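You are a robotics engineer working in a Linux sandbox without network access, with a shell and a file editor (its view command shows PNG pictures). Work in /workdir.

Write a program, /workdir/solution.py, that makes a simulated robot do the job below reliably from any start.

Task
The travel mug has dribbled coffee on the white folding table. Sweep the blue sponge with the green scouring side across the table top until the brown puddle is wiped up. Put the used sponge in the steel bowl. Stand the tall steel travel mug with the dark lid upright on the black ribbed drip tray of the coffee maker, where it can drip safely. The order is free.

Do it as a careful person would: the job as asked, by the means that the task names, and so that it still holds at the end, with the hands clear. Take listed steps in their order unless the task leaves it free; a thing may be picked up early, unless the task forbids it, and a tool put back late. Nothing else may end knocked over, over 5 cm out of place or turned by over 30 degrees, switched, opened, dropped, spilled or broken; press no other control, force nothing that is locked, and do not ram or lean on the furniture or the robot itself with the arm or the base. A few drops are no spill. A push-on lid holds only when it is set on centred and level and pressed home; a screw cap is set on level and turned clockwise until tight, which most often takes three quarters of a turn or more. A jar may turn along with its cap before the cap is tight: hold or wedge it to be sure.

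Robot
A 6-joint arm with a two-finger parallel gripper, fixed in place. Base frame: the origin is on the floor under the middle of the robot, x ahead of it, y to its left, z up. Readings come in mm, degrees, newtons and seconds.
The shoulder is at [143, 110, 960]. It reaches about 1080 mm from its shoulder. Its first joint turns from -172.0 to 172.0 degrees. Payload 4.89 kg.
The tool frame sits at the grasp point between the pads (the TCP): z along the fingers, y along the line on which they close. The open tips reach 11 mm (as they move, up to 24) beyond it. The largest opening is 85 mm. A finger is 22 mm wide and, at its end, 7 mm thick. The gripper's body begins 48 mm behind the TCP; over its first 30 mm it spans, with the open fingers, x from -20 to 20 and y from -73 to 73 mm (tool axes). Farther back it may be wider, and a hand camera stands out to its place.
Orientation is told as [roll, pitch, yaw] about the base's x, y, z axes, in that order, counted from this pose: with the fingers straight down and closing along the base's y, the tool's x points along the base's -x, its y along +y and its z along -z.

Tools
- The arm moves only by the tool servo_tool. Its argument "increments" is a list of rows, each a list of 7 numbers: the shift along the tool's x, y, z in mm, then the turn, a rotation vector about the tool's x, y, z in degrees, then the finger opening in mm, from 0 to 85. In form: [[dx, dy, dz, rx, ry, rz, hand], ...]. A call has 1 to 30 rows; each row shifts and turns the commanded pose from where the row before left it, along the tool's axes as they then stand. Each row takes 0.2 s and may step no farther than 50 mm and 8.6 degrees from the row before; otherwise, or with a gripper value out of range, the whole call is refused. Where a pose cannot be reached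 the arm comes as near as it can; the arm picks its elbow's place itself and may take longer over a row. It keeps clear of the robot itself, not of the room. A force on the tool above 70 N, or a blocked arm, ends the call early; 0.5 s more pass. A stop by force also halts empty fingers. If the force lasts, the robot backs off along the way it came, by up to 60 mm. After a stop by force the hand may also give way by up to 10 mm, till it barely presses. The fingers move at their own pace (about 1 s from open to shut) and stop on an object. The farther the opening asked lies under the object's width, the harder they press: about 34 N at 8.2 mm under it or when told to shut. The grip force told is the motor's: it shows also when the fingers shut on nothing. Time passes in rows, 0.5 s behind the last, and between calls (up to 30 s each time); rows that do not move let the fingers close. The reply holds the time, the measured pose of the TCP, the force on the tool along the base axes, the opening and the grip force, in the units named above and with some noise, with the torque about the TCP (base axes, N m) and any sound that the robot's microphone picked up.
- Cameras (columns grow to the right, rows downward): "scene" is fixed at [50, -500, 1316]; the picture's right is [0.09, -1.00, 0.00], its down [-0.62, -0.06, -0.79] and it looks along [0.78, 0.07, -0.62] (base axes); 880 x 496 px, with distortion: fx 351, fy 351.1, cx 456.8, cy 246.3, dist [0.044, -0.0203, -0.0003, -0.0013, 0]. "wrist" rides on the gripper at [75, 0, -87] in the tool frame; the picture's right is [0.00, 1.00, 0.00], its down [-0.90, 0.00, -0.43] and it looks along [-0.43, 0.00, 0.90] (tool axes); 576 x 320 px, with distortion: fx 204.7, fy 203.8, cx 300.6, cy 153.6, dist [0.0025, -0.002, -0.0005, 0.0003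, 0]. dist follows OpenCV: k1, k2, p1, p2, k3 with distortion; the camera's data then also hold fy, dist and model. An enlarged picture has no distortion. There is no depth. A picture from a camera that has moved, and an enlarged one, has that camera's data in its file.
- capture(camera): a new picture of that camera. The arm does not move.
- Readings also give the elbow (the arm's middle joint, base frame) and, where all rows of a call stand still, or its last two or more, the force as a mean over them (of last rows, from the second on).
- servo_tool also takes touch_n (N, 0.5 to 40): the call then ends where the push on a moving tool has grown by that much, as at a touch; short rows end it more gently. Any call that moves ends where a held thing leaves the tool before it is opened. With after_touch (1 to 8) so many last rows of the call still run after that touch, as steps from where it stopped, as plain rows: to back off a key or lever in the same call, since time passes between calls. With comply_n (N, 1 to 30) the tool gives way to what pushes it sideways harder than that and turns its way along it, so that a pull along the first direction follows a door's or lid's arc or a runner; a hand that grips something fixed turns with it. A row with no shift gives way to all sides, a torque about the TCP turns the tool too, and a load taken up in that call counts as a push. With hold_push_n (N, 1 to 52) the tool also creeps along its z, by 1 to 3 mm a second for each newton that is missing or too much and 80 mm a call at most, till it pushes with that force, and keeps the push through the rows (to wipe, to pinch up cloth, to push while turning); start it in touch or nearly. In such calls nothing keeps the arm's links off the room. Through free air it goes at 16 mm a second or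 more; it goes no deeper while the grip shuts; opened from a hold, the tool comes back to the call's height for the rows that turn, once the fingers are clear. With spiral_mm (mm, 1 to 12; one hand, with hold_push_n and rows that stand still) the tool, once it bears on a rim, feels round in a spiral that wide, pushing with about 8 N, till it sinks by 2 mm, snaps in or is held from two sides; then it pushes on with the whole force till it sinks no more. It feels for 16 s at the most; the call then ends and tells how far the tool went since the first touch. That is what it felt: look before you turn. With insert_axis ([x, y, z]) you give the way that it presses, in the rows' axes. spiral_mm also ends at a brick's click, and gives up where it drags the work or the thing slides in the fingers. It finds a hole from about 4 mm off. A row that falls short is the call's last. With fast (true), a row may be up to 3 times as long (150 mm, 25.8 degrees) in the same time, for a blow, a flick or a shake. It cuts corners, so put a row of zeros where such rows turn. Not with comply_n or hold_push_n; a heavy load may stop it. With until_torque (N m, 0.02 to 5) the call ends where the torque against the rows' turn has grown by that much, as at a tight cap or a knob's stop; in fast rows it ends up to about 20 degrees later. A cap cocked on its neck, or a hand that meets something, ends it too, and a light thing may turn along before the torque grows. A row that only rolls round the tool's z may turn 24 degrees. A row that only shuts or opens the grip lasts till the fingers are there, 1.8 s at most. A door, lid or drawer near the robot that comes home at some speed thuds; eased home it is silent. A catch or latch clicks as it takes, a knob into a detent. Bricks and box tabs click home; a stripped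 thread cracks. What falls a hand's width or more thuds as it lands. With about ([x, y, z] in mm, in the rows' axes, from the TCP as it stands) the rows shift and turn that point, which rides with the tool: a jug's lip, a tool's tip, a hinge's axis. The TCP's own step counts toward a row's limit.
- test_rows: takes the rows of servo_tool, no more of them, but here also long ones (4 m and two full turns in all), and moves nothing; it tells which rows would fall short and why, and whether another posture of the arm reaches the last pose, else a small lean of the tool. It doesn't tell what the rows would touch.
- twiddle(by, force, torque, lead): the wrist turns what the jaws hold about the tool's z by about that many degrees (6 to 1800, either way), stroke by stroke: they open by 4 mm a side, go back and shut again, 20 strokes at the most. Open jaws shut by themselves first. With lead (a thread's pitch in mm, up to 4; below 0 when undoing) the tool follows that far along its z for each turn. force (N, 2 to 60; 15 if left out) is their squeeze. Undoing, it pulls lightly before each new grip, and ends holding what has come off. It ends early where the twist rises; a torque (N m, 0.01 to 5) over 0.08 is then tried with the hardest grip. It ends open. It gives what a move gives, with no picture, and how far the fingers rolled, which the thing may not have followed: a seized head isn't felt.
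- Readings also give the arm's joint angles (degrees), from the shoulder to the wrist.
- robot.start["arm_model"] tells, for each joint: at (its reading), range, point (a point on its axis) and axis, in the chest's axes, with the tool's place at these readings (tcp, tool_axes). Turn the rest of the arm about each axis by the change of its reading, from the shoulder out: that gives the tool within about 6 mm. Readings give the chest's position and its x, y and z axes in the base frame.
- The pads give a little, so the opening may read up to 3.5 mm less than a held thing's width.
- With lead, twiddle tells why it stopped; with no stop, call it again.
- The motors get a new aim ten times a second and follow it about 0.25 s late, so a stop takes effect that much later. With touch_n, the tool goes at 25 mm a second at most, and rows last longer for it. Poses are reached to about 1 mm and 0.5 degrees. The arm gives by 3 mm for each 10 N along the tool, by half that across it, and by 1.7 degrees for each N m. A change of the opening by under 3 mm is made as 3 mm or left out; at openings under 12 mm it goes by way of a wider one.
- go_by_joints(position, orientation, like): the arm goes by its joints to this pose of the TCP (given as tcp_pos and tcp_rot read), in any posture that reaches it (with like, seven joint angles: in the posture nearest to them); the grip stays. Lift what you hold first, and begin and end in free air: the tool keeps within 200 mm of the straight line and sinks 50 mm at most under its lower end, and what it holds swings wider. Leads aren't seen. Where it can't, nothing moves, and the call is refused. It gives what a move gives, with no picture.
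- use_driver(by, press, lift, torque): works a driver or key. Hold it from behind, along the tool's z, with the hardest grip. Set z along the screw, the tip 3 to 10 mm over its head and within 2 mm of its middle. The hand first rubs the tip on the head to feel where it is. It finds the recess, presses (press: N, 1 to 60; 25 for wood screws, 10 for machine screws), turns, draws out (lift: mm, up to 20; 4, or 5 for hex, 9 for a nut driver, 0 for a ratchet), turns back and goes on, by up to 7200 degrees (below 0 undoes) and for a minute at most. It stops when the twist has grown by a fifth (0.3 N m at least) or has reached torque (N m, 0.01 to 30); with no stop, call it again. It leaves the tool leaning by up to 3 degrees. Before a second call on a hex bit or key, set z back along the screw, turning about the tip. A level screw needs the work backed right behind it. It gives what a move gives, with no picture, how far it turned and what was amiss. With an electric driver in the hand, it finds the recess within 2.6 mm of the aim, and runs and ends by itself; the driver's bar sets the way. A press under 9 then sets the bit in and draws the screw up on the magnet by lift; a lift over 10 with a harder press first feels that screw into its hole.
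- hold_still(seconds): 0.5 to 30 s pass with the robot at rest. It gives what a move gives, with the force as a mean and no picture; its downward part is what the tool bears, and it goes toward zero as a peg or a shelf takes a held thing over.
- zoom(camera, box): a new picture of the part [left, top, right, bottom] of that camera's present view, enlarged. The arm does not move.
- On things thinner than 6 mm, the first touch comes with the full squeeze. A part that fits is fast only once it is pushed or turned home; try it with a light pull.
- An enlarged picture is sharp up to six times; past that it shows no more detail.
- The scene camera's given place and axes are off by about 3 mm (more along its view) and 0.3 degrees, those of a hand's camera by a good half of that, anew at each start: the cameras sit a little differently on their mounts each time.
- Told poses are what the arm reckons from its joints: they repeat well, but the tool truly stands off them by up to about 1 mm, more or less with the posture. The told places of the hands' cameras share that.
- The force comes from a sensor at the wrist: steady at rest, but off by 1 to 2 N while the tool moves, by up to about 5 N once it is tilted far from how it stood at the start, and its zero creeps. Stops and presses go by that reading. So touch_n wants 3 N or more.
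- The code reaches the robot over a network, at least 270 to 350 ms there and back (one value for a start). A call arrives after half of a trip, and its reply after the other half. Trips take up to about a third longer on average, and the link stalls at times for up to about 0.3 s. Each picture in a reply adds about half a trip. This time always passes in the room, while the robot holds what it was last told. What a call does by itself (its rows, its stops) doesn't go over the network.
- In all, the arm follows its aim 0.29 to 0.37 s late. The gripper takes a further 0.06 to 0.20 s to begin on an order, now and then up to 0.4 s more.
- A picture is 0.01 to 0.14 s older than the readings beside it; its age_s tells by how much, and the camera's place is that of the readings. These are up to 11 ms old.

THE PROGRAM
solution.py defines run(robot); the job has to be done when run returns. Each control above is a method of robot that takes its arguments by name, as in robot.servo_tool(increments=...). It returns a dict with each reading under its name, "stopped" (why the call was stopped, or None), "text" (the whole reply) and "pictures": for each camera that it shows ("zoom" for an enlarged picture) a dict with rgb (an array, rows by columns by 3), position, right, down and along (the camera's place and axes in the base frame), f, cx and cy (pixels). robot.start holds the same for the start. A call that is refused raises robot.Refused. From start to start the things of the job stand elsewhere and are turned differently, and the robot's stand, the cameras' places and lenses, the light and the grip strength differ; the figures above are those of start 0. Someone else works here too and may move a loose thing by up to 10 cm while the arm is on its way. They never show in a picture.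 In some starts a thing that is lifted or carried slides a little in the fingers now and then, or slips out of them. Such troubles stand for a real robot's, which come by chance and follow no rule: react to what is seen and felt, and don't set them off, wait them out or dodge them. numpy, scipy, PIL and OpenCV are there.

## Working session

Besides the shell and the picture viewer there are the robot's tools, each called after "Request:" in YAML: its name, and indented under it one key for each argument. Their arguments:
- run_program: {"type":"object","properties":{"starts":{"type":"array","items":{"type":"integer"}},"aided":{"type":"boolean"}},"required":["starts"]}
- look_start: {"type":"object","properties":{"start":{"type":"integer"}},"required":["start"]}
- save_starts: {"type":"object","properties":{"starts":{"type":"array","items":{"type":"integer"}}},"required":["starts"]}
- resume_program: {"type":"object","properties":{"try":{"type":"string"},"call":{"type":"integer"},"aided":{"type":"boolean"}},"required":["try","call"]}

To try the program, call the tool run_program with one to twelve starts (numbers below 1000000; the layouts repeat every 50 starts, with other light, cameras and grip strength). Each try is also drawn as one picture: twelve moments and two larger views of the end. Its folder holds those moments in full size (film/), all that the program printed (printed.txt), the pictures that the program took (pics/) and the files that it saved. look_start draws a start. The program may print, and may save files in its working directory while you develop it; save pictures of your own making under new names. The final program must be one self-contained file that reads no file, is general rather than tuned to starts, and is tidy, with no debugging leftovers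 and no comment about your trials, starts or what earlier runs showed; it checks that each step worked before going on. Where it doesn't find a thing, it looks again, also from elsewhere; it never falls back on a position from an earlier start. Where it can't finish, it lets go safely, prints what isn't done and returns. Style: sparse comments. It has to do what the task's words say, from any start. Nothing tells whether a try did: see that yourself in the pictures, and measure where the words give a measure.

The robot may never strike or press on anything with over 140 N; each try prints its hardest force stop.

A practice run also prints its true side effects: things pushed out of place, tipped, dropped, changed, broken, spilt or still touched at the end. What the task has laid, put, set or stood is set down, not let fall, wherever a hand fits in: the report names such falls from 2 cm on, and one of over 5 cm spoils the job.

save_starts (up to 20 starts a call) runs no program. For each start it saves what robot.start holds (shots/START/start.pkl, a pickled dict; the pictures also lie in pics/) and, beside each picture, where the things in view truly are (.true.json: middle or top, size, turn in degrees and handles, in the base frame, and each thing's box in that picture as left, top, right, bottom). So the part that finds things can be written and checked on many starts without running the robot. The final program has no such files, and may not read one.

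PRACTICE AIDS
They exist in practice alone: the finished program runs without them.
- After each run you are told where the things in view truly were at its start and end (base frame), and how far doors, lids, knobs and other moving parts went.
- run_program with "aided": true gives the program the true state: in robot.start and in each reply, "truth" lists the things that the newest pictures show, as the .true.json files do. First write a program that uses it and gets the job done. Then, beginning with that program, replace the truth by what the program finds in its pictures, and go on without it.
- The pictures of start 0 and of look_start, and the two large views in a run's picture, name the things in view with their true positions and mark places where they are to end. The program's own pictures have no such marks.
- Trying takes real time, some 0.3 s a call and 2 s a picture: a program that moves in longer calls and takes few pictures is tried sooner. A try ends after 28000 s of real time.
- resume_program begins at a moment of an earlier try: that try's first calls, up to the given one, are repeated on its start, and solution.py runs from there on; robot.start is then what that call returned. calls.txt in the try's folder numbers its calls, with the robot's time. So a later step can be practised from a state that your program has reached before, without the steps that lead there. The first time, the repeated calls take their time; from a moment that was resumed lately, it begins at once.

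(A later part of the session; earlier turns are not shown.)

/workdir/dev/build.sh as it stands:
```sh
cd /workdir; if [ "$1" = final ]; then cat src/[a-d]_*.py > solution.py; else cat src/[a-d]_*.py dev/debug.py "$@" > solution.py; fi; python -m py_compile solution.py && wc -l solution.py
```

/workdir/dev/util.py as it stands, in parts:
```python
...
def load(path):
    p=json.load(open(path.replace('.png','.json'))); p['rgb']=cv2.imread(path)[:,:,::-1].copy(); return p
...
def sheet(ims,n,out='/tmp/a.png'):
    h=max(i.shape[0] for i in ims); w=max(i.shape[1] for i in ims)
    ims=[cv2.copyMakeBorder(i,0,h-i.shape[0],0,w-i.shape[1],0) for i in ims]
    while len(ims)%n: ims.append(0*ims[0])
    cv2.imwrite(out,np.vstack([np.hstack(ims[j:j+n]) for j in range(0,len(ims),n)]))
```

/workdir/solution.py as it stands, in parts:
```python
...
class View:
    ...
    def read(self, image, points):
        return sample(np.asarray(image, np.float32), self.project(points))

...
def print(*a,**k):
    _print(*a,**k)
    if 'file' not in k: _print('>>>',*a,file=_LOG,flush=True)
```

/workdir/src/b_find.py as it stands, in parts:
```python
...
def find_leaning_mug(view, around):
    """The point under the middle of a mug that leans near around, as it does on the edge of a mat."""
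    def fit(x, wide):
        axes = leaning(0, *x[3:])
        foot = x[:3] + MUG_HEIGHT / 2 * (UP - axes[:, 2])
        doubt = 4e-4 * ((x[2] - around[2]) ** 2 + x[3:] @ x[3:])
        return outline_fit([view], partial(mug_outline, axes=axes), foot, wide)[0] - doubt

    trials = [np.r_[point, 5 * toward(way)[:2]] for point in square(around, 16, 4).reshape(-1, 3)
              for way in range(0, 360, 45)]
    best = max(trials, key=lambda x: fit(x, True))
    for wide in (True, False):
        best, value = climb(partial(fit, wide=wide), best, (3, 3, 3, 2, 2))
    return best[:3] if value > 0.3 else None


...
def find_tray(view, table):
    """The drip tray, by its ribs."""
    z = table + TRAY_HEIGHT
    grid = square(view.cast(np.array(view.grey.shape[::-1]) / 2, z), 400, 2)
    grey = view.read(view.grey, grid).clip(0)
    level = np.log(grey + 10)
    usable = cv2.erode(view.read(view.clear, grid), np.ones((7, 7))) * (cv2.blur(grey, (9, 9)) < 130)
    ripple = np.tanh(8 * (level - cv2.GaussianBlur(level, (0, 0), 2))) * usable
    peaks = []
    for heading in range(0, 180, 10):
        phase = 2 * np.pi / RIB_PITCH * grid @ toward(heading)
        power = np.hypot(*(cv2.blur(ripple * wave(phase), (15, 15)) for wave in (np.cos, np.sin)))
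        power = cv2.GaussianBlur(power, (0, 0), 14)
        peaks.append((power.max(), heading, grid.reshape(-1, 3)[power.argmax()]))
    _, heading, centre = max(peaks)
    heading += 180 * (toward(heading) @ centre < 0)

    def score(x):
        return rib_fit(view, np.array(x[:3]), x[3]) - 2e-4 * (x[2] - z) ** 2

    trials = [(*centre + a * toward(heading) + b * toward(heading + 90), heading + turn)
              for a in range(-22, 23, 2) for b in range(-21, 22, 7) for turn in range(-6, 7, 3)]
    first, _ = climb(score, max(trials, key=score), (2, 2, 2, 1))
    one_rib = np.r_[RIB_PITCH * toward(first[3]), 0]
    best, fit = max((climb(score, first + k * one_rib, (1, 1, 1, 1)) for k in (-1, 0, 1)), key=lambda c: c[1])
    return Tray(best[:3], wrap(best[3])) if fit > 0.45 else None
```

View /tmp/a.png

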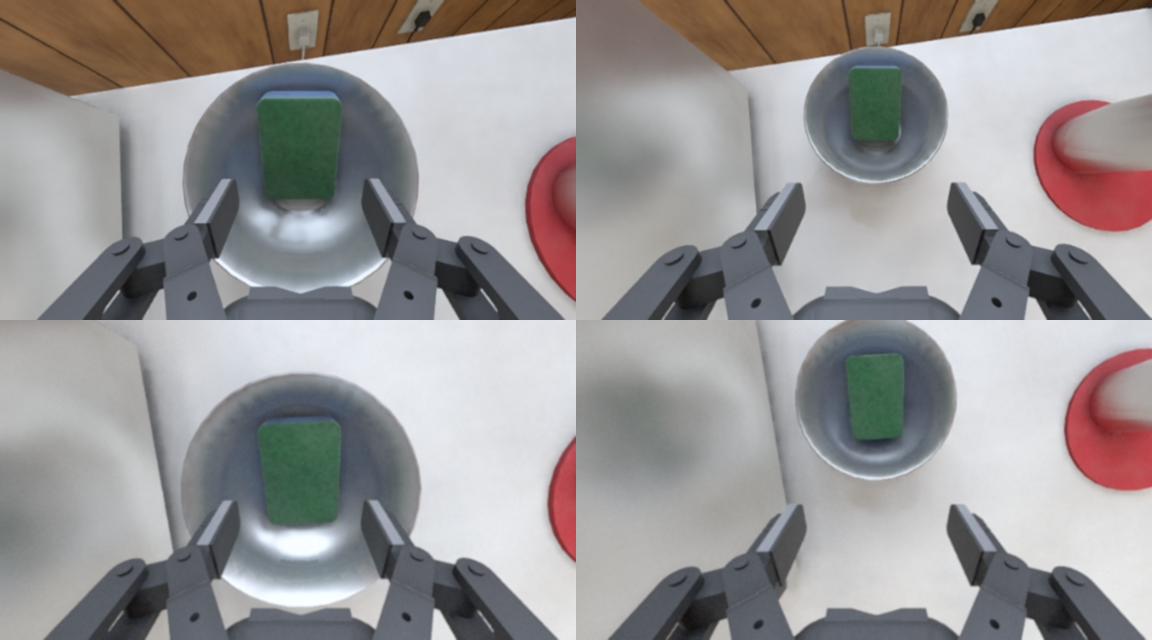

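```bash
cd /workdir; cp -r src src_v6; sh dev/build.sh final; awk 'length>120' solution.py; grep -nE "truth|pickle|open\(|_log|TODO|trial|start [0-9]" solution.py; python -m pyflakes solution.py 2>/dev/null; python - <<'E'
import ast,re
s=open('/workdir/solution.py').read(); t=ast.parse(s)
names=[n.name for n in ast.walk(t) if isinstance(n,(ast.FunctionDef,ast.ClassDef))]+[x.id for n in t.body if isinstance(n,ast.Assign) for x in ast.walk(n.targets[0]) if isinstance(x,ast.Name)]+[a.asname or a.name for n in t.body if isinstance(n,(ast.Import,ast.ImportFrom)) for a in n.names]
print('unused',[n for n in names if len(re.findall(r'\b'+n+r'\b',s))<2])
E
grep -n "#" solution.py | cut -c1-150; md5sum solution.py
```

```text
1057 solution.py
352:    trials = [np.r_[point, 5 * toward(way)[:2]] for point in square(around, 16, 4).reshape(-1, 3)
354:    best = max(trials, key=lambda x: fit(x, True))
421:    trials = [(*centre + a * toward(heading) + b * toward(heading + 90), heading + turn)
423:    first, _ = climb(score, max(trials, key=score), (2, 2, 2, 1))
unused []
16:# Shapes of the things, in mm.
22:# The coffee maker on its drawer stand: boxes from the tray's middle (ahead, left) and the table (up).
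31:# ---------------------------------------------------------------- geometry
103:# ---------------------------------------------------------------- pictures
182:# ---------------------------------------------------------------- finding things
261:        # The sky's reflection on shiny things is blue too, but paler.
373:    # Leaning by about 20 degrees, the lid is at the lens and the picture goes black.
429:# ---------------------------------------------------------------- moving
515:            # Roll the way round that keeps the last joint off its stop.
574:# ---------------------------------------------------------------- the job
576:# Places to look from: a turn about the robot's base, and the dip of the fingers.
581:# The mug nearly fills the open fingers. They enter at its neck and go down to the straight belly,
582:# where it neither squeezes out nor hangs by its push-on lid. They dip to keep the wrist off the table.
595:    # -- keeping clear
622:        # A thing that seems out of reach may have been mistaken, so it is looked for anew.
651:    # -- looking round
715:    # -- holding
760:    # -- the sponge
886:        # Wide open, the fingers would shove the bowl.
916:    # -- the mug
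981:        # No narrower than the lid, which the fingers would flick away if the mug slipped.
1010:        # Sideways, the pads keep the mug upright if it meets an edge.
1016:            # A leaning mug rights itself about its rim, which takes it ahead.
1026:    # -- the whole
5a469741eeb5d2f763cd652ef6f38c92  solution.py
```

```bash
cd /workdir; sed -i 's/\btrials\b/guesses/g' src/b_find.py; python - <<'E'
f='src/b_find.py'; s=open(f).read()
s=s.replace("              for way in range(0, 360, 45)]","               for way in range(0, 360, 45)]").replace("              for a in range(-22, 23, 2)","               for a in range(-22, 23, 2)")
open(f,'w').write(s)
E
sh dev/build.sh final; awk 'length>120' solution.py; grep -n -A1 "guesses =" solution.py; md5sum solution.py; cp solution.py dev/final_candidate.py
```

```text
1057 solution.py
352:    guesses = [np.r_[point, 5 * toward(way)[:2]] for point in square(around, 16, 4).reshape(-1, 3)
353-               for way in range(0, 360, 45)]
--
421:    guesses = [(*centre + a * toward(heading) + b * toward(heading + 90), heading + turn)
422-               for a in range(-22, 23, 2) for b in range(-21, 22, 7) for turn in range(-6, 7, 3)]
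0865db60cf71ae64f152e7f513d50345  solution.py
```

Request:
run_program:
  starts: [40,41,42,43,44]

```text
start 40: the program ran to its end; ended at 244 s after 133 calls; force stops 0; side effects: none; picture: runs/041_start40/film.png
truly, at the start (base frame, mm): sponge middle [315.0, -383.0, 736.0]; steel bowl middle [786.0, -419.0, 760.0], turned -113.0 degrees; travel mug middle [622.0, -594.0, 806.0], turned 135.0 degrees; coffee maker drip tray top [357.0, -795.0, 820.0], turned -135.0 degrees; coffee maker lid middle [356.0, -793.0, 1128.0], turned to -0.0 degrees (shut 0.0, open 80.0)
truly, at the end (base frame, mm): sponge middle [787.0, -420.0, 756.0]; steel bowl middle [786.0, -419.0, 760.0], turned -114.0 degrees; travel mug middle [357.0, -795.0, 900.0], turned 135.0 degrees; coffee maker drip tray top [357.0, -795.0, 820.0], turned -135.0 degrees; coffee maker lid middle [356.0, -793.0, 1128.0], turned to -0.0 degrees (shut 0.0, open 80.0); travel mug lid middle [357.0, -795.0, 968.0], turned 135.0 degrees
truly, parts that move: coffee maker lid turns from 0 (shut) to 80 (open) degrees: -0 at the start, -0 to -0 on the way, -0 at the end; small cup key slides from 0 (shut) to 2 (open) mm: -0 at the start, -0 to -0 on the way, -0 at the end; medium cup key slides from 0 (shut) to 2 (open) mm: -0 at the start, -0 to -0 on the way, -0 at the end; large cup key slides from 0 (shut) to 2 (open) mm: -0 at the start, -0 to -0 on the way, -0 at the end; microwave time dial turns from 0 (shut) to 270 (open) degrees: 0 at the start, 0 to 0 on the way, 0 at the end; microwave start key slides from 0 (shut) to 2 (open) mm: -0 at the start, -0 to -0 on the way, -0 at the end; microwave stop key slides from 0 (shut) to 2 (open) mm: -0 at the start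, -0 to -0 on the way, -0 at the end; pod drawer slides from 0 (shut) to 240 (open) mm: 0 at the start, 0 to 0 on the way, 0 at the end
Done.

start 41: the program ran to its end; ended at 249 s after 137 calls; force stops 0; side effects: none; picture: runs/041_start41/film.png
truly, at the start (base frame, mm): sponge middle [240.0, -520.0, 736.0]; steel bowl middle [725.0, -204.0, 760.0], turned 75.0 degrees; travel mug middle [658.0, -629.0, 806.0], turned 135.0 degrees; coffee maker drip tray top [393.0, -831.0, 820.0], turned -135.0 degrees; microwave time dial middle [898.0, -108.0, 892.0], turned to 0.0 degrees (shut 0.0, open 270.0); microwave start key middle [883.0, -129.0, 812.0], slid to -0.0 (shut 0.0, open 2.0)
truly, at the end (base frame, mm): sponge middle [729.0, -207.0, 755.0]; steel bowl middle [726.0, -204.0, 760.0], turned 75.0 degrees; travel mug middle [394.0, -834.0, 900.0], turned 136.0 degrees; coffee maker drip tray top [393.0, -831.0, 820.0], turned -135.0 degrees; coffee maker lid middle [391.0, -829.0, 1128.0], turned to -0.0 degrees (shut 0.0, open 80.0)
truly, parts that move: microwave time dial turns from 0 (shut) to 270 (open) degrees: 0 at the start, 0 to 0 on the way, 0 at the end; microwave start key slides from 0 (shut) to 2 (open) mm: -0 at the start, -0 to -0 on the way, -0 at the end; coffee maker lid turns from 0 (shut) to 80 (open) degrees: -0 at the start, -0 to -0 on the way, -0 at the end; pod drawer slides from 0 (shut) to 240 (open) mm: 0 at the start, 0 to 0 on the way, 0 at the end; microwave stop key slides from 0 (shut) to 2 (open) mm: -0 at the start, -0 to -0 on the way, -0 at the end
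Done.

start 42: the program ran to its end; ended at 249 s after 137 calls; force stops 0; side effects: none; picture: runs/041_start42/film.png
truly, at the start (base frame, mm): sponge middle [364.0, -452.0, 736.0]; steel bowl middle [813.0, -366.0, 760.0], turned 39.0 degrees; travel mug middle [693.0, -594.0, 806.0], turned 135.0 degrees; coffee maker drip tray top [428.0, -795.0, 820.0], turned -135.0 degrees
truly, at the end (base frame, mm): sponge middle [814.0, -367.0, 756.0]; steel bowl middle [813.0, -366.0, 760.0], turned 39.0 degrees; travel mug middle [428.0, -791.0, 900.0], turned 135.0 degrees; coffee maker drip tray top [428.0, -795.0, 820.0], turned -135.0 degrees; coffee maker lid middle [426.0, -793.0, 1128.0], turned to -0.0 degrees (shut 0.0, open 80.0); travel mug lid middle [428.0, -791.0, 968.0], turned 135.0 degrees
truly, parts that move: microwave time dial turns from 0 (shut) to 270 (open) degrees: 0 at the start, 0 to 0 on the way, 0 at the end; coffee maker lid turns from 0 (shut) to 80 (open) degrees: -0 at the start, -0 to -0 on the way, -0 at the end; pod drawer slides from 0 (shut) to 240 (open) mm: 0 at the start, 0 to 0 on the way, 0 at the end; microwave start key slides from 0 (shut) to 2 (open) mm: -0 at the start, -0 to -0 on the way, -0 at the end; microwave stop key slides from 0 (shut) to 2 (open) mm: -0 at the start, -0 to -0 on the way, -0 at the end
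Done.

start 43: the program ran to its end; ended at 245 s after 137 calls; force stops 0; side effects: none; picture: runs/041_start43/film.png
truly, at the start (base frame, mm): sponge middle [477.0, -357.0, 736.0]; steel bowl middle [907.0, -260.0, 760.0], turned 133.0 degrees; travel mug middle [693.0, -523.0, 806.0], turned 135.0 degrees; coffee maker drip tray top [428.0, -724.0, 820.0], turned -135.0 degrees; microwave time dial middle [933.0, -1.0, 892.0], turned to 0.0 degrees (shut 0.0, open 270.0)
truly, at the end (base frame, mm): sponge middle [911.0, -263.0, 754.0]; steel bowl middle [907.0, -260.0, 760.0], turned 133.0 degrees; travel mug middle [429.0, -728.0, 900.0], turned 135.0 degrees; coffee maker drip tray top [428.0, -724.0, 820.0], turned -135.0 degrees; coffee maker lid middle [426.0, -723.0, 1128.0], turned to -0.0 degrees (shut 0.0, open 80.0); travel mug lid middle [429.0, -728.0, 968.0], turned 135.0 degrees
truly, parts that move: microwave time dial turns from 0 (shut) to 270 (open) degrees: 0 at the start, 0 to 0 on the way, 0 at the end; coffee maker lid turns from 0 (shut) to 80 (open) degrees: -0 at the start, -0 to -0 on the way, -0 at the end; pod drawer slides from 0 (shut) to 240 (open) mm: 0 at the start, 0 to 0 on the way, 0 at the end; microwave start key slides from 0 (shut) to 2 (open) mm: -0 at the start, -0 to -0 on the way, -0 at the end; microwave stop key slides from 0 (shut) to 2 (open) mm: -0 at the start, -0 to -0 on the way, -0 at the end
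Done.

start 44: the program ran to its end; ended at 257 s after 141 calls; force stops 0; side effects: none; picture: runs/041_start44/film.png
truly, at the start (base frame, mm): sponge middle [173.0, -467.0, 736.0]; steel bowl middle [855.0, -285.0, 760.0], turned 58.0 degrees; travel mug middle [622.0, -523.0, 806.0], turned 135.0 degrees; coffee maker drip tray top [357.0, -724.0, 820.0], turned -135.0 degrees; microwave time dial middle [863.0, -1.0, 892.0], turned to 0.0 degrees (shut 0.0, open 270.0); microwave start key middle [848.0, -23.0, 812.0], slid to -0.0 (shut 0.0, open 2.0); microwave stop key middle [884.0, 14.0, 812.0], slid to -0.0 (shut 0.0, open 2.0); travel mug lid middle [622.0, -523.0, 874.0], turned 135.0 degrees
truly, at the end (base frame, mm): sponge middle [858.0, -288.0, 754.0]; steel bowl middle [855.0, -285.0, 760.0], turned 58.0 degrees; travel mug middle [355.0, -724.0, 900.0], turned 134.0 degrees; coffee maker drip tray top [357.0, -724.0, 820.0], turned -135.0 degrees; coffee maker lid middle [356.0, -723.0, 1128.0], turned to -0.0 degrees (shut 0.0, open 80.0); travel mug lid middle [355.0, -724.0, 968.0], turned 134.0 degrees; small cup key middle [462.0, -762.0, 1146.0], slid to -0.0 (shut 0.0, open 2.0); silicone trivet middle [580.0, -523.0, 723.0], turned 135.0 degrees
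truly, parts that move: microwave time dial turns from 0 (shut) to 270 (open) degrees: 0 at the start, 0 to 0 on the way, 0 at the end; microwave start key slides from 0 (shut) to 2 (open) mm: -0 at the start, -0 to -0 on the way, -0 at the end; microwave stop key slides from 0 (shut) to 2 (open) mm: -0 at the start, -0 to -0 on the way, -0 at the end; coffee maker lid turns from 0 (shut) to 80 (open) degrees: -0 at the start, -0 to -0 on the way, -0 at the end; small cup key slides from 0 (shut) to 2 (open) mm: -0 at the start, -0 to -0 on the way, -0 at the end; pod drawer slides from 0 (shut) to 240 (open) mm: 0 at the start, 0 to 0 on the way, 0 at the end
Done.
```

Request:
run_program:
  starts: [45,46,47,48,49]

```text
start 45: the program ran to its end; ended at 279 s after 188 calls; force stops 0; side effects: none; picture: runs/042_start45/film.png
truly, at the start (base frame, mm): sponge middle [258.0, -375.0, 736.0]; steel bowl middle [730.0, -369.0, 760.0], turned -69.0 degrees; travel mug middle [622.0, -523.0, 806.0], turned 135.0 degrees; coffee maker drip tray top [357.0, -724.0, 820.0], turned -135.0 degrees; coffee maker lid middle [356.0, -723.0, 1128.0], turned to -0.0 degrees (shut 0.0, open 80.0); large cup key middle [395.0, -828.0, 1146.0], slid to -0.0 (shut 0.0, open 2.0); pod coffee maker middle [363.0, -807.0, 971.0], turned -135.0 degrees; coffee pod middle [308.0, -710.0, 750.0], turned 172.0 degrees; coffee pod middle [258.0, -760.0, 750.0], turned -151.0 degrees; medium cup key middle [428.0, -795.0, 1146.0], slid to -0.0 (shut 0.0, open 2.0); small cup key middle [462.0, -762.0, 1146.0], slid to -0.0 (shut 0.0, open 2.0); coffee pod middle [358.0, -660.0, 750.0], turned 135.0 degrees; coffee pod middle [208.0, -810.0, 750.0],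 turned -114.0 degrees; coffee maker water tank middle [343.0, -913.0, 932.0], turned -135.0 degrees; pod drawer middle [343.0, -795.0, 735.0], slid to 0.0 (shut 0.0, open 240.0); coffee maker power key middle [506.0, -795.0, 1146.0], slid to -0.0 (shut 0.0, open 2.0)
truly, at the end (base frame, mm): sponge middle [733.0, -372.0, 755.0]; steel bowl middle [730.0, -369.0, 760.0], turned -69.0 degrees; travel mug middle [356.0, -725.0, 900.0], turned 136.0 degrees; coffee maker drip tray top [357.0, -724.0, 820.0], turned -135.0 degrees; coffee maker lid middle [356.0, -723.0, 1128.0], turned to -0.0 degrees (shut 0.0, open 80.0); travel mug lid middle [356.0, -725.0, 968.0], turned 136.0 degrees; small cup key middle [462.0, -762.0, 1146.0], slid to -0.0 (shut 0.0, open 2.0); silicone trivet middle [580.0, -523.0, 723.0], turned 135.0 degrees
truly, parts that move: coffee maker lid turns from 0 (shut) to 80 (open) degrees: -0 at the start, -0 to -0 on the way, -0 at the end; large cup key slides from 0 (shut) to 2 (open) mm: -0 at the start, -0 to -0 on the way, -0 at the end; medium cup key slides from 0 (shut) to 2 (open) mm: -0 at the start, -0 to -0 on the way, -0 at the end; small cup key slides from 0 (shut) to 2 (open) mm: -0 at the start, -0 to -0 on the way, -0 at the end; pod drawer slides from 0 (shut) to 240 (open) mm: 0 at the start, 0 to 0 on the way, 0 at the end; coffee maker power key slides from 0 (shut) to 2 (open) mm: -0 at the start, -0 to -0 on the way, -0 at the end; microwave time dial turns from 0 (shut) to 270 (open) degrees: 0 at the start, 0 to 0 on the way, 0 at the end; microwave start key slides from 0 (shut) to 2 (open) mm: -0 at the start, -0 to -0 on the way, -0 at the end
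Done.

start 46: the program ran to its end; ended at 251 s after 182 calls; force stops 0; side effects: none; picture: runs/042_start46/film.png
truly, at the start (base frame, mm): sponge middle [348.0, -438.0, 736.0]; steel bowl middle [823.0, -361.0, 760.0], turned -41.0 degrees; travel mug middle [658.0, -488.0, 806.0], turned 135.0 degrees; coffee maker drip tray top [393.0, -689.0, 820.0], turned -135.0 degrees; coffee maker lid middle [391.0, -687.0, 1128.0], turned to -0.0 degrees (shut 0.0, open 80.0); large cup key middle [431.0, -793.0, 1146.0], slid to -0.0 (shut 0.0, open 2.0); medium cup key middle [464.0, -759.0, 1146.0], slid to -0.0 (shut 0.0, open 2.0); small cup key middle [497.0, -726.0, 1146.0], slid to -0.0 (shut 0.0, open 2.0); pod coffee maker middle [398.0, -771.0, 971.0], turned -135.0 degrees; coffee pod middle [293.0, -725.0, 750.0], turned -151.0 degrees
truly, at the end (base frame, mm): sponge middle [826.0, -365.0, 755.0]; steel bowl middle [823.0, -361.0, 760.0], turned -41.0 degrees; travel mug middle [393.0, -688.0, 900.0], turned 135.0 degrees; coffee maker drip tray top [393.0, -689.0, 820.0], turned -135.0 degrees; coffee maker lid middle [391.0, -687.0, 1128.0], turned to -0.0 degrees (shut 0.0, open 80.0); travel mug lid middle [393.0, -688.0, 968.0], turned 135.0 degrees; small cup key middle [497.0, -726.0, 1146.0], slid to -0.0 (shut 0.0, open 2.0); silicone trivet middle [615.0, -488.0, 723.0], turned 135.0 degrees
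truly, parts that move: coffee maker lid turns from 0 (shut) to 80 (open) degrees: -0 at the start, -0 to -0 on the way, -0 at the end; large cup key slides from 0 (shut) to 2 (open) mm: -0 at the start, -0 to -0 on the way, -0 at the end; medium cup key slides from 0 (shut) to 2 (open) mm: -0 at the start, -0 to -0 on the way, -0 at the end; small cup key slides from 0 (shut) to 2 (open) mm: -0 at the start, -0 to -0 on the way, -0 at the end; microwave time dial turns from 0 (shut) to 270 (open) degrees: 0 at the start, 0 to 0 on the way, 0 at the end; pod drawer slides from 0 (shut) to 240 (open) mm: 0 at the start, 0 to 0 on the way, 0 at the end; microwave start key slides from 0 (shut) to 2 (open) mm: -0 at the start, -0 to -0 on the way, -0 at the end; microwave stop key slides from 0 (shut) to 2 (open) mm: -0 at the start, -0 to -0 on the way, -0 at the end
Done.

start 47: the program ran to its end; ended at 239 s after 133 calls; force stops 0; side effects: none; picture: runs/042_start47/film.png
truly, at the start (base frame, mm): sponge middle [390.0, -377.0, 736.0]; steel bowl middle [834.0, -349.0, 760.0], turned -132.0 degrees; travel mug middle [658.0, -629.0, 806.0], turned 135.0 degrees; coffee maker drip tray top [393.0, -831.0, 820.0], turned -135.0 degrees; coffee maker lid middle [391.0, -829.0, 1128.0], turned to -0.0 degrees (shut 0.0, open 80.0)
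truly, at the end (base frame, mm): sponge middle [838.0, -353.0, 755.0]; steel bowl middle [834.0, -349.0, 760.0], turned -132.0 degrees; travel mug middle [393.0, -830.0, 900.0], turned 130.0 degrees; coffee maker drip tray top [393.0, -831.0, 820.0], turned -135.0 degrees; coffee maker lid middle [391.0, -829.0, 1128.0], turned to -0.0 degrees (shut 0.0, open 80.0)
truly, parts that move: coffee maker lid turns from 0 (shut) to 80 (open) degrees: -0 at the start, -0 to -0 on the way, -0 at the end; microwave time dial turns from 0 (shut) to 270 (open) degrees: 0 at the start, 0 to 0 on the way, 0 at the end; microwave start key slides from 0 (shut) to 2 (open) mm: -0 at the start, -0 to -0 on the way, -0 at the end; microwave stop key slides from 0 (shut) to 2 (open) mm: -0 at the start, -0 to -0 on the way, -0 at the end; small cup key slides from 0 (shut) to 2 (open) mm: -0 at the start, -0 to -0 on the way, -0 at the end; pod drawer slides from 0 (shut) to 240 (open) mm: 0 at the start, 0 to 0 on the way, 0 at the end; medium cup key slides from 0 (shut) to 2 (open) mm: -0 at the start, -0 to -0 on the way, -0 at the end; large cup key slides from 0 (shut) to 2 (open) mm: -0 at the start, -0 to -0 on the way, -0 at the end
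Done.

start 48: the program ran to its end; ended at 252 s after 138 calls; force stops 0; side effects: none; picture: runs/042_start48/film.png
truly, at the start (base frame, mm): sponge middle [463.0, -339.0, 736.0]; steel bowl middle [1023.0, -346.0, 760.0], turned 150.0 degrees; travel mug middle [728.0, -559.0, 806.0], turned 135.0 degrees; coffee maker drip tray top [463.0, -760.0, 820.0], turned -135.0 degrees
truly, at the end (base frame, mm): sponge middle [1040.0, -350.0, 755.0]; steel bowl middle [1025.0, -346.0, 760.0], turned 151.0 degrees; travel mug middle [463.0, -758.0, 900.0], turned 135.0 degrees; coffee maker drip tray top [463.0, -760.0, 820.0], turned -135.0 degrees; coffee maker lid middle [462.0, -758.0, 1128.0], turned to -0.0 degrees (shut 0.0, open 80.0); travel mug lid middle [463.0, -758.0, 968.0], turned 135.0 degrees
truly, parts that move: coffee maker lid turns from 0 (shut) to 80 (open) degrees: -0 at the start, -0 to -0 on the way, -0 at the end; small cup key slides from 0 (shut) to 2 (open) mm: -0 at the start, -0 to -0 on the way, -0 at the end; medium cup key slides from 0 (shut) to 2 (open) mm: -0 at the start, -0 to -0 on the way, -0 at the end; microwave time dial turns from 0 (shut) to 270 (open) degrees: 0 at the start, 0 to 0 on the way, 0 at the end; pod drawer slides from 0 (shut) to 240 (open) mm: 0 at the start, 0 to 0 on the way, 0 at the end; large cup key slides from 0 (shut) to 2 (open) mm: -0 at the start, -0 to -0 on the way, -0 at the end; coffee maker power key slides from 0 (shut) to 2 (open) mm: -0 at the start, -0 to -0 on the way, -0 at the end
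Done.

start 49: the program ran to its end; ended at 259 s after 183 calls; force stops 0; side effects: none; picture: runs/042_start49/film.png
truly, at the start (base frame, mm): sponge middle [245.0, -484.0, 736.0]; steel bowl middle [706.0, -167.0, 760.0], turned 144.0 degrees; travel mug middle [587.0, -559.0, 806.0], turned 135.0 degrees; coffee maker drip tray top [322.0, -760.0, 820.0], turned -135.0 degrees; coffee maker lid middle [320.0, -758.0, 1128.0], turned to -0.0 degrees (shut 0.0, open 80.0)
truly, at the end (base frame, mm): sponge middle [708.0, -169.0, 755.0]; steel bowl middle [706.0, -167.0, 760.0], turned 144.0 degrees; travel mug middle [330.0, -760.0, 900.0], turned 134.0 degrees; coffee maker drip tray top [322.0, -760.0, 820.0], turned -135.0 degrees; coffee maker lid middle [320.0, -758.0, 1128.0], turned to -0.0 degrees (shut 0.0, open 80.0); travel mug lid middle [330.0, -760.0, 968.0], turned 134.0 degrees; small cup key middle [426.0, -797.0, 1146.0], slid to -0.0 (shut 0.0, open 2.0); silicone trivet middle [545.0, -559.0, 723.0], turned 135.0 degrees
truly, parts that move: coffee maker lid turns from 0 (shut) to 80 (open) degrees: -0 at the start, -0 to -0 on the way, -0 at the end; small cup key slides from 0 (shut) to 2 (open) mm: -0 at the start, -0 to -0 on the way, -0 at the end; medium cup key slides from 0 (shut) to 2 (open) mm: -0 at the start, -0 to -0 on the way, -0 at the end; large cup key slides from 0 (shut) to 2 (open) mm: -0 at the start, -0 to -0 on the way, -0 at the end; coffee maker power key slides from 0 (shut) to 2 (open) mm: -0 at the start, -0 to -0 on the way, -0 at the end; microwave time dial turns from 0 (shut) to 270 (open) degrees: 0 at the start, 0 to 0 on the way, 0 at the end; microwave start key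 slides from 0 (shut) to 2 (open) mm: -0 at the start, -0 to -0 on the way, -0 at the end; pod drawer slides from 0 (shut) to 240 (open) mm: 0 at the start, 0 to 0 on the way, 0 at the end
Done.
```

```bash
cd /workdir; md5sum solution.py dev/final_candidate.py runs/04[12]_start4*/solution.py | cut -c1-8 | sort | uniq -c; cat runs/04[12]_start4*/printed.txt | sort | uniq -c; ls runs/041_start40/pics runs/041_start40/film | head -60; cd dev; python - <<'E'
import glob,cv2,numpy as np
from util import sheet
ims=[]
for d in sorted(glob.glob('/workdir/runs/04[12]_start4*')):
    f=sorted(glob.glob(d+'/film/*.png'))
    for p in (f[0],f[-1]):
        im=cv2.resize(cv2.imread(p),(440,248),interpolation=cv2.INTER_AREA); cv2.putText(im,d[-2:]+' '+p.split('_')[-1][:-4],(4,16),0,.55,(0,255,255),2); ims.append(im)
sheet(ims,4)
E
```

```text
     12 0865db60
     10 Done.
runs/041_start40/film:
00_0s.png
01_18s.png
02_36s.png
03_57s.png
04_75s.png
05_100s.png
06_118s.png
07_139s.png
08_157s.png
09_190s.png
10_210s.png
11_244s.png

runs/041_start40/pics:
000_scene.json
000_scene.png
000_wrist.json
000_wrist.png
004_wrist.json
004_wrist.png
009_wrist.json
009_wrist.png
014_wrist.json
014_wrist.png
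019_wrist.json
019_wrist.png
023_wrist.json
023_wrist.png
026_zoom.json
026_zoom.png
031_wrist.json
031_wrist.png
042_wrist.json
042_wrist.png
044_zoom.json
044_zoom.png
057_wrist.json
057_wrist.png
059_zoom.json
059_zoom.png
072_wrist.json
072_wrist.png
074_zoom.json
074_zoom.png
079_wrist.json
079_wrist.png
084_wrist.json
084_wrist.png
092_wrist.json
092_wrist.png
096_wrist.json
096_wrist.png
105_zoom.json
105_zoom.png
110_wrist.json
110_wrist.png
114_wrist.json
114_wrist.png
118_wrist.json
```

View /tmp/a.png

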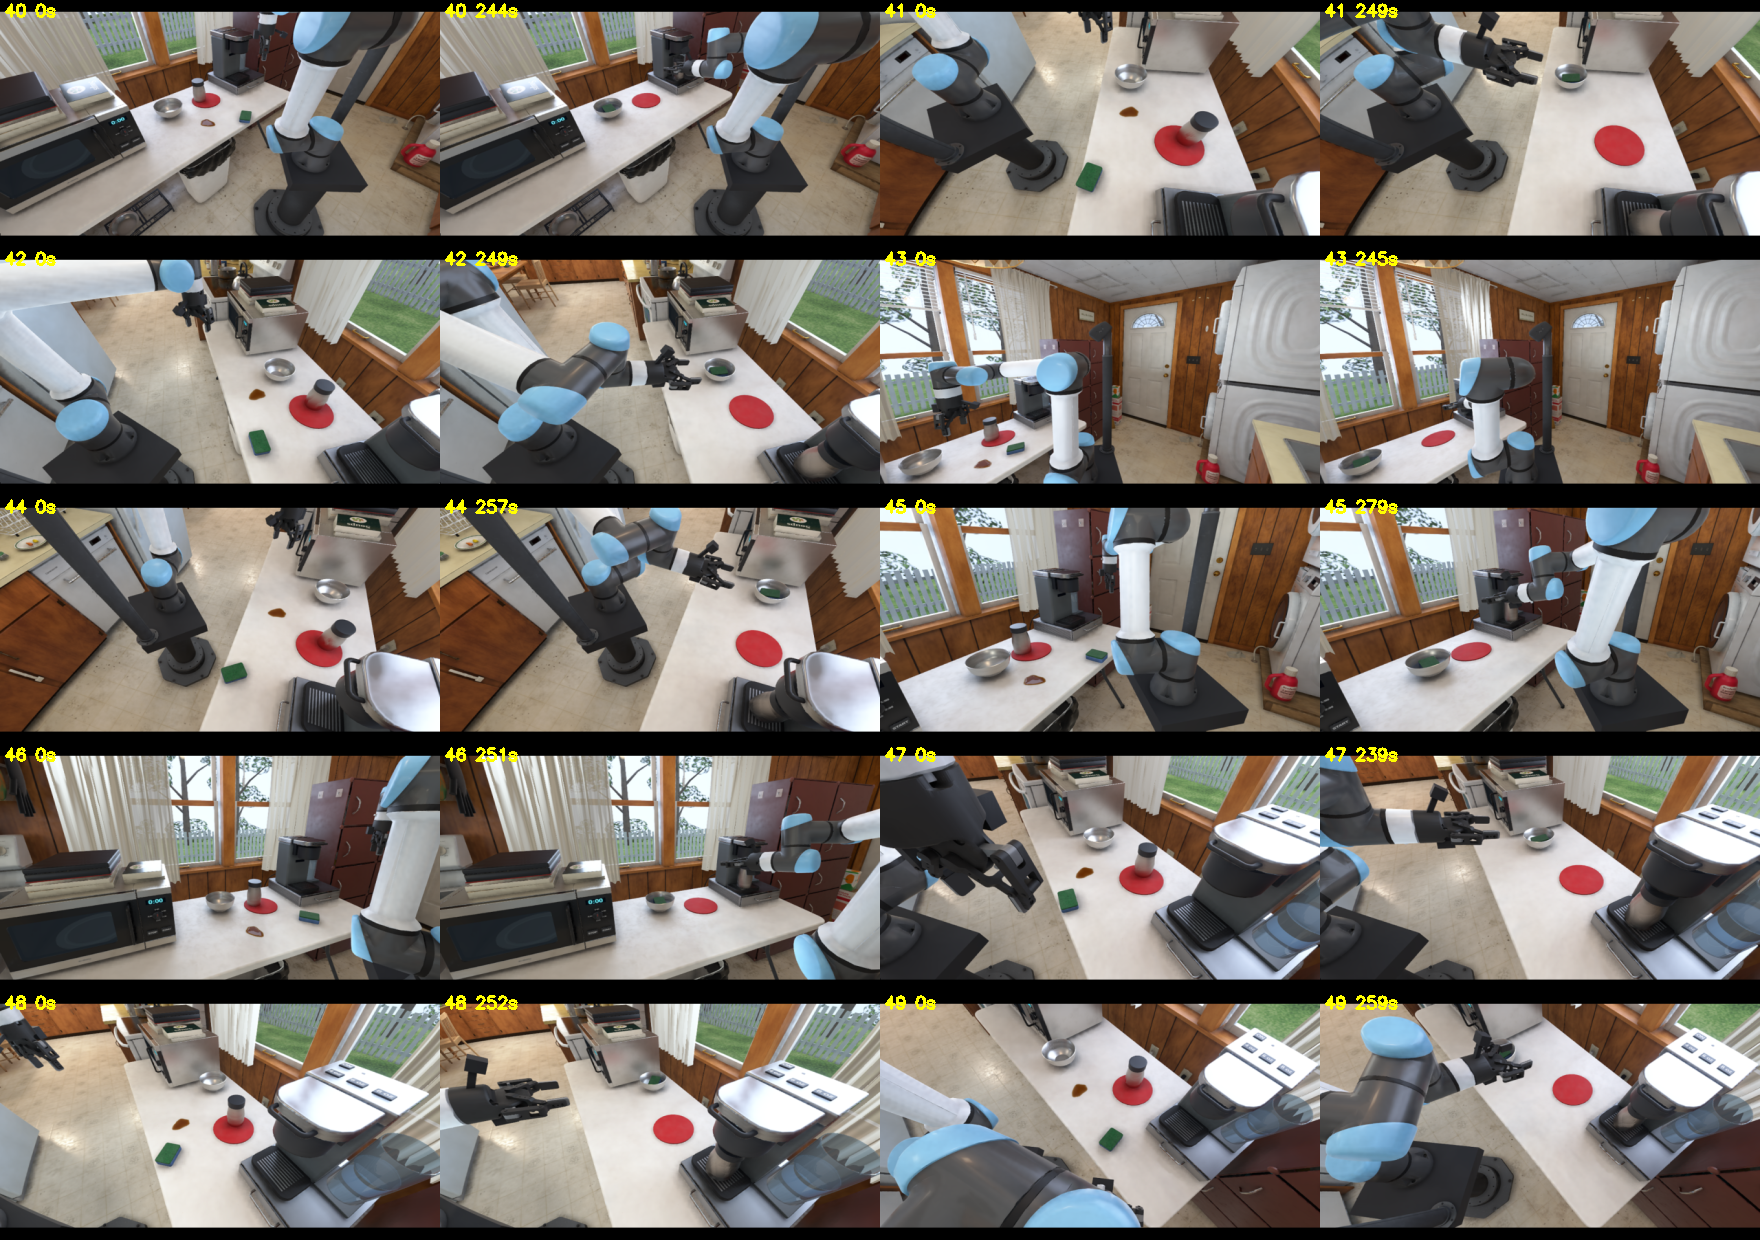

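```bash
cd /workdir/dev; python - <<'E'
import glob,cv2,json,numpy as np
from util import sheet
ims=[]
for d in sorted(glob.glob('/workdir/runs/04[12]_start4*')):
    z=[p for p in sorted(glob.glob(d+'/pics/*_zoom.png')) if json.load(open(p[:-3]+'json'))['along'][2]<-0.85]
    # the zooms over the puddle are those taken from low down
    z=[p for p in z if json.load(open(p[:-3]+'json'))['position'][2]<1100]
    w=sorted(glob.glob(d+'/pics/*_wrist.png'))[-1]; print(d[-2:],len(z),'looks at the puddle')
    for p,t in ((z[0],'before'),(z[-1],'after'),(w,'mug')):
        im=cv2.resize(cv2.imread(p),(300,167),interpolation=cv2.INTER_AREA); cv2.putText(im,d[-2:]+' '+t,(4,16),0,.5,(0,0,255),2); ims.append(im)
sheet(ims,6)
E
```

```text
40 3 looks at the puddle
41 3 looks at the puddle
42 3 looks at the puddle
43 3 looks at the puddle
44 3 looks at the puddle
45 3 looks at the puddle
46 3 looks at the puddle
47 3 looks at the puddle
48 3 looks at the puddle
49 3 looks at the puddle
```

View /tmp/a.png

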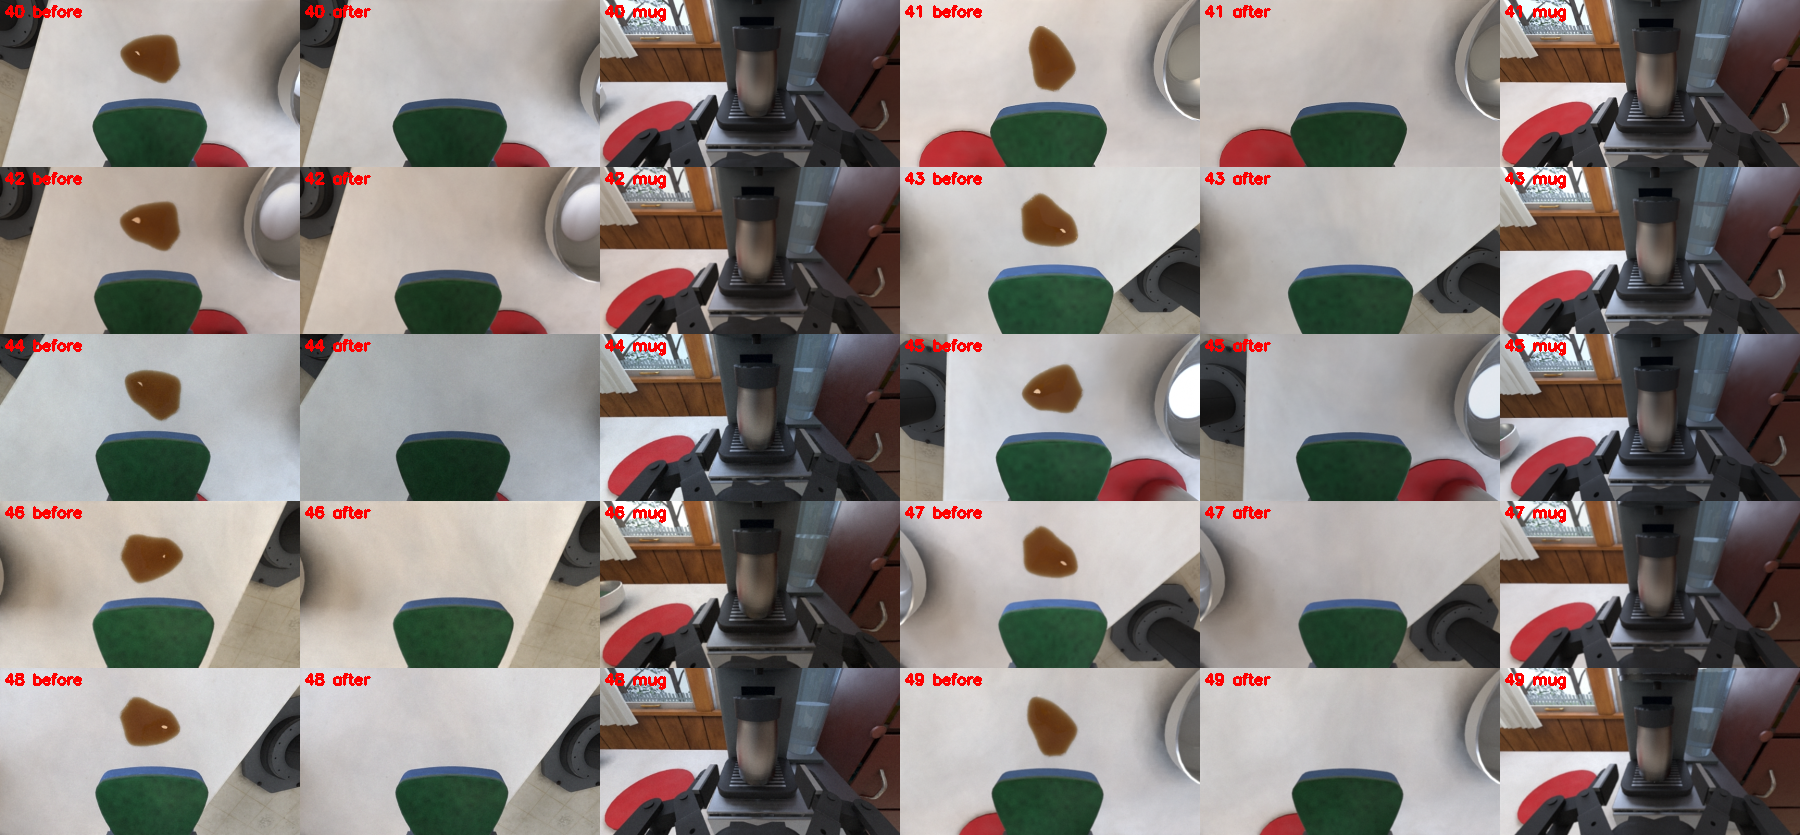

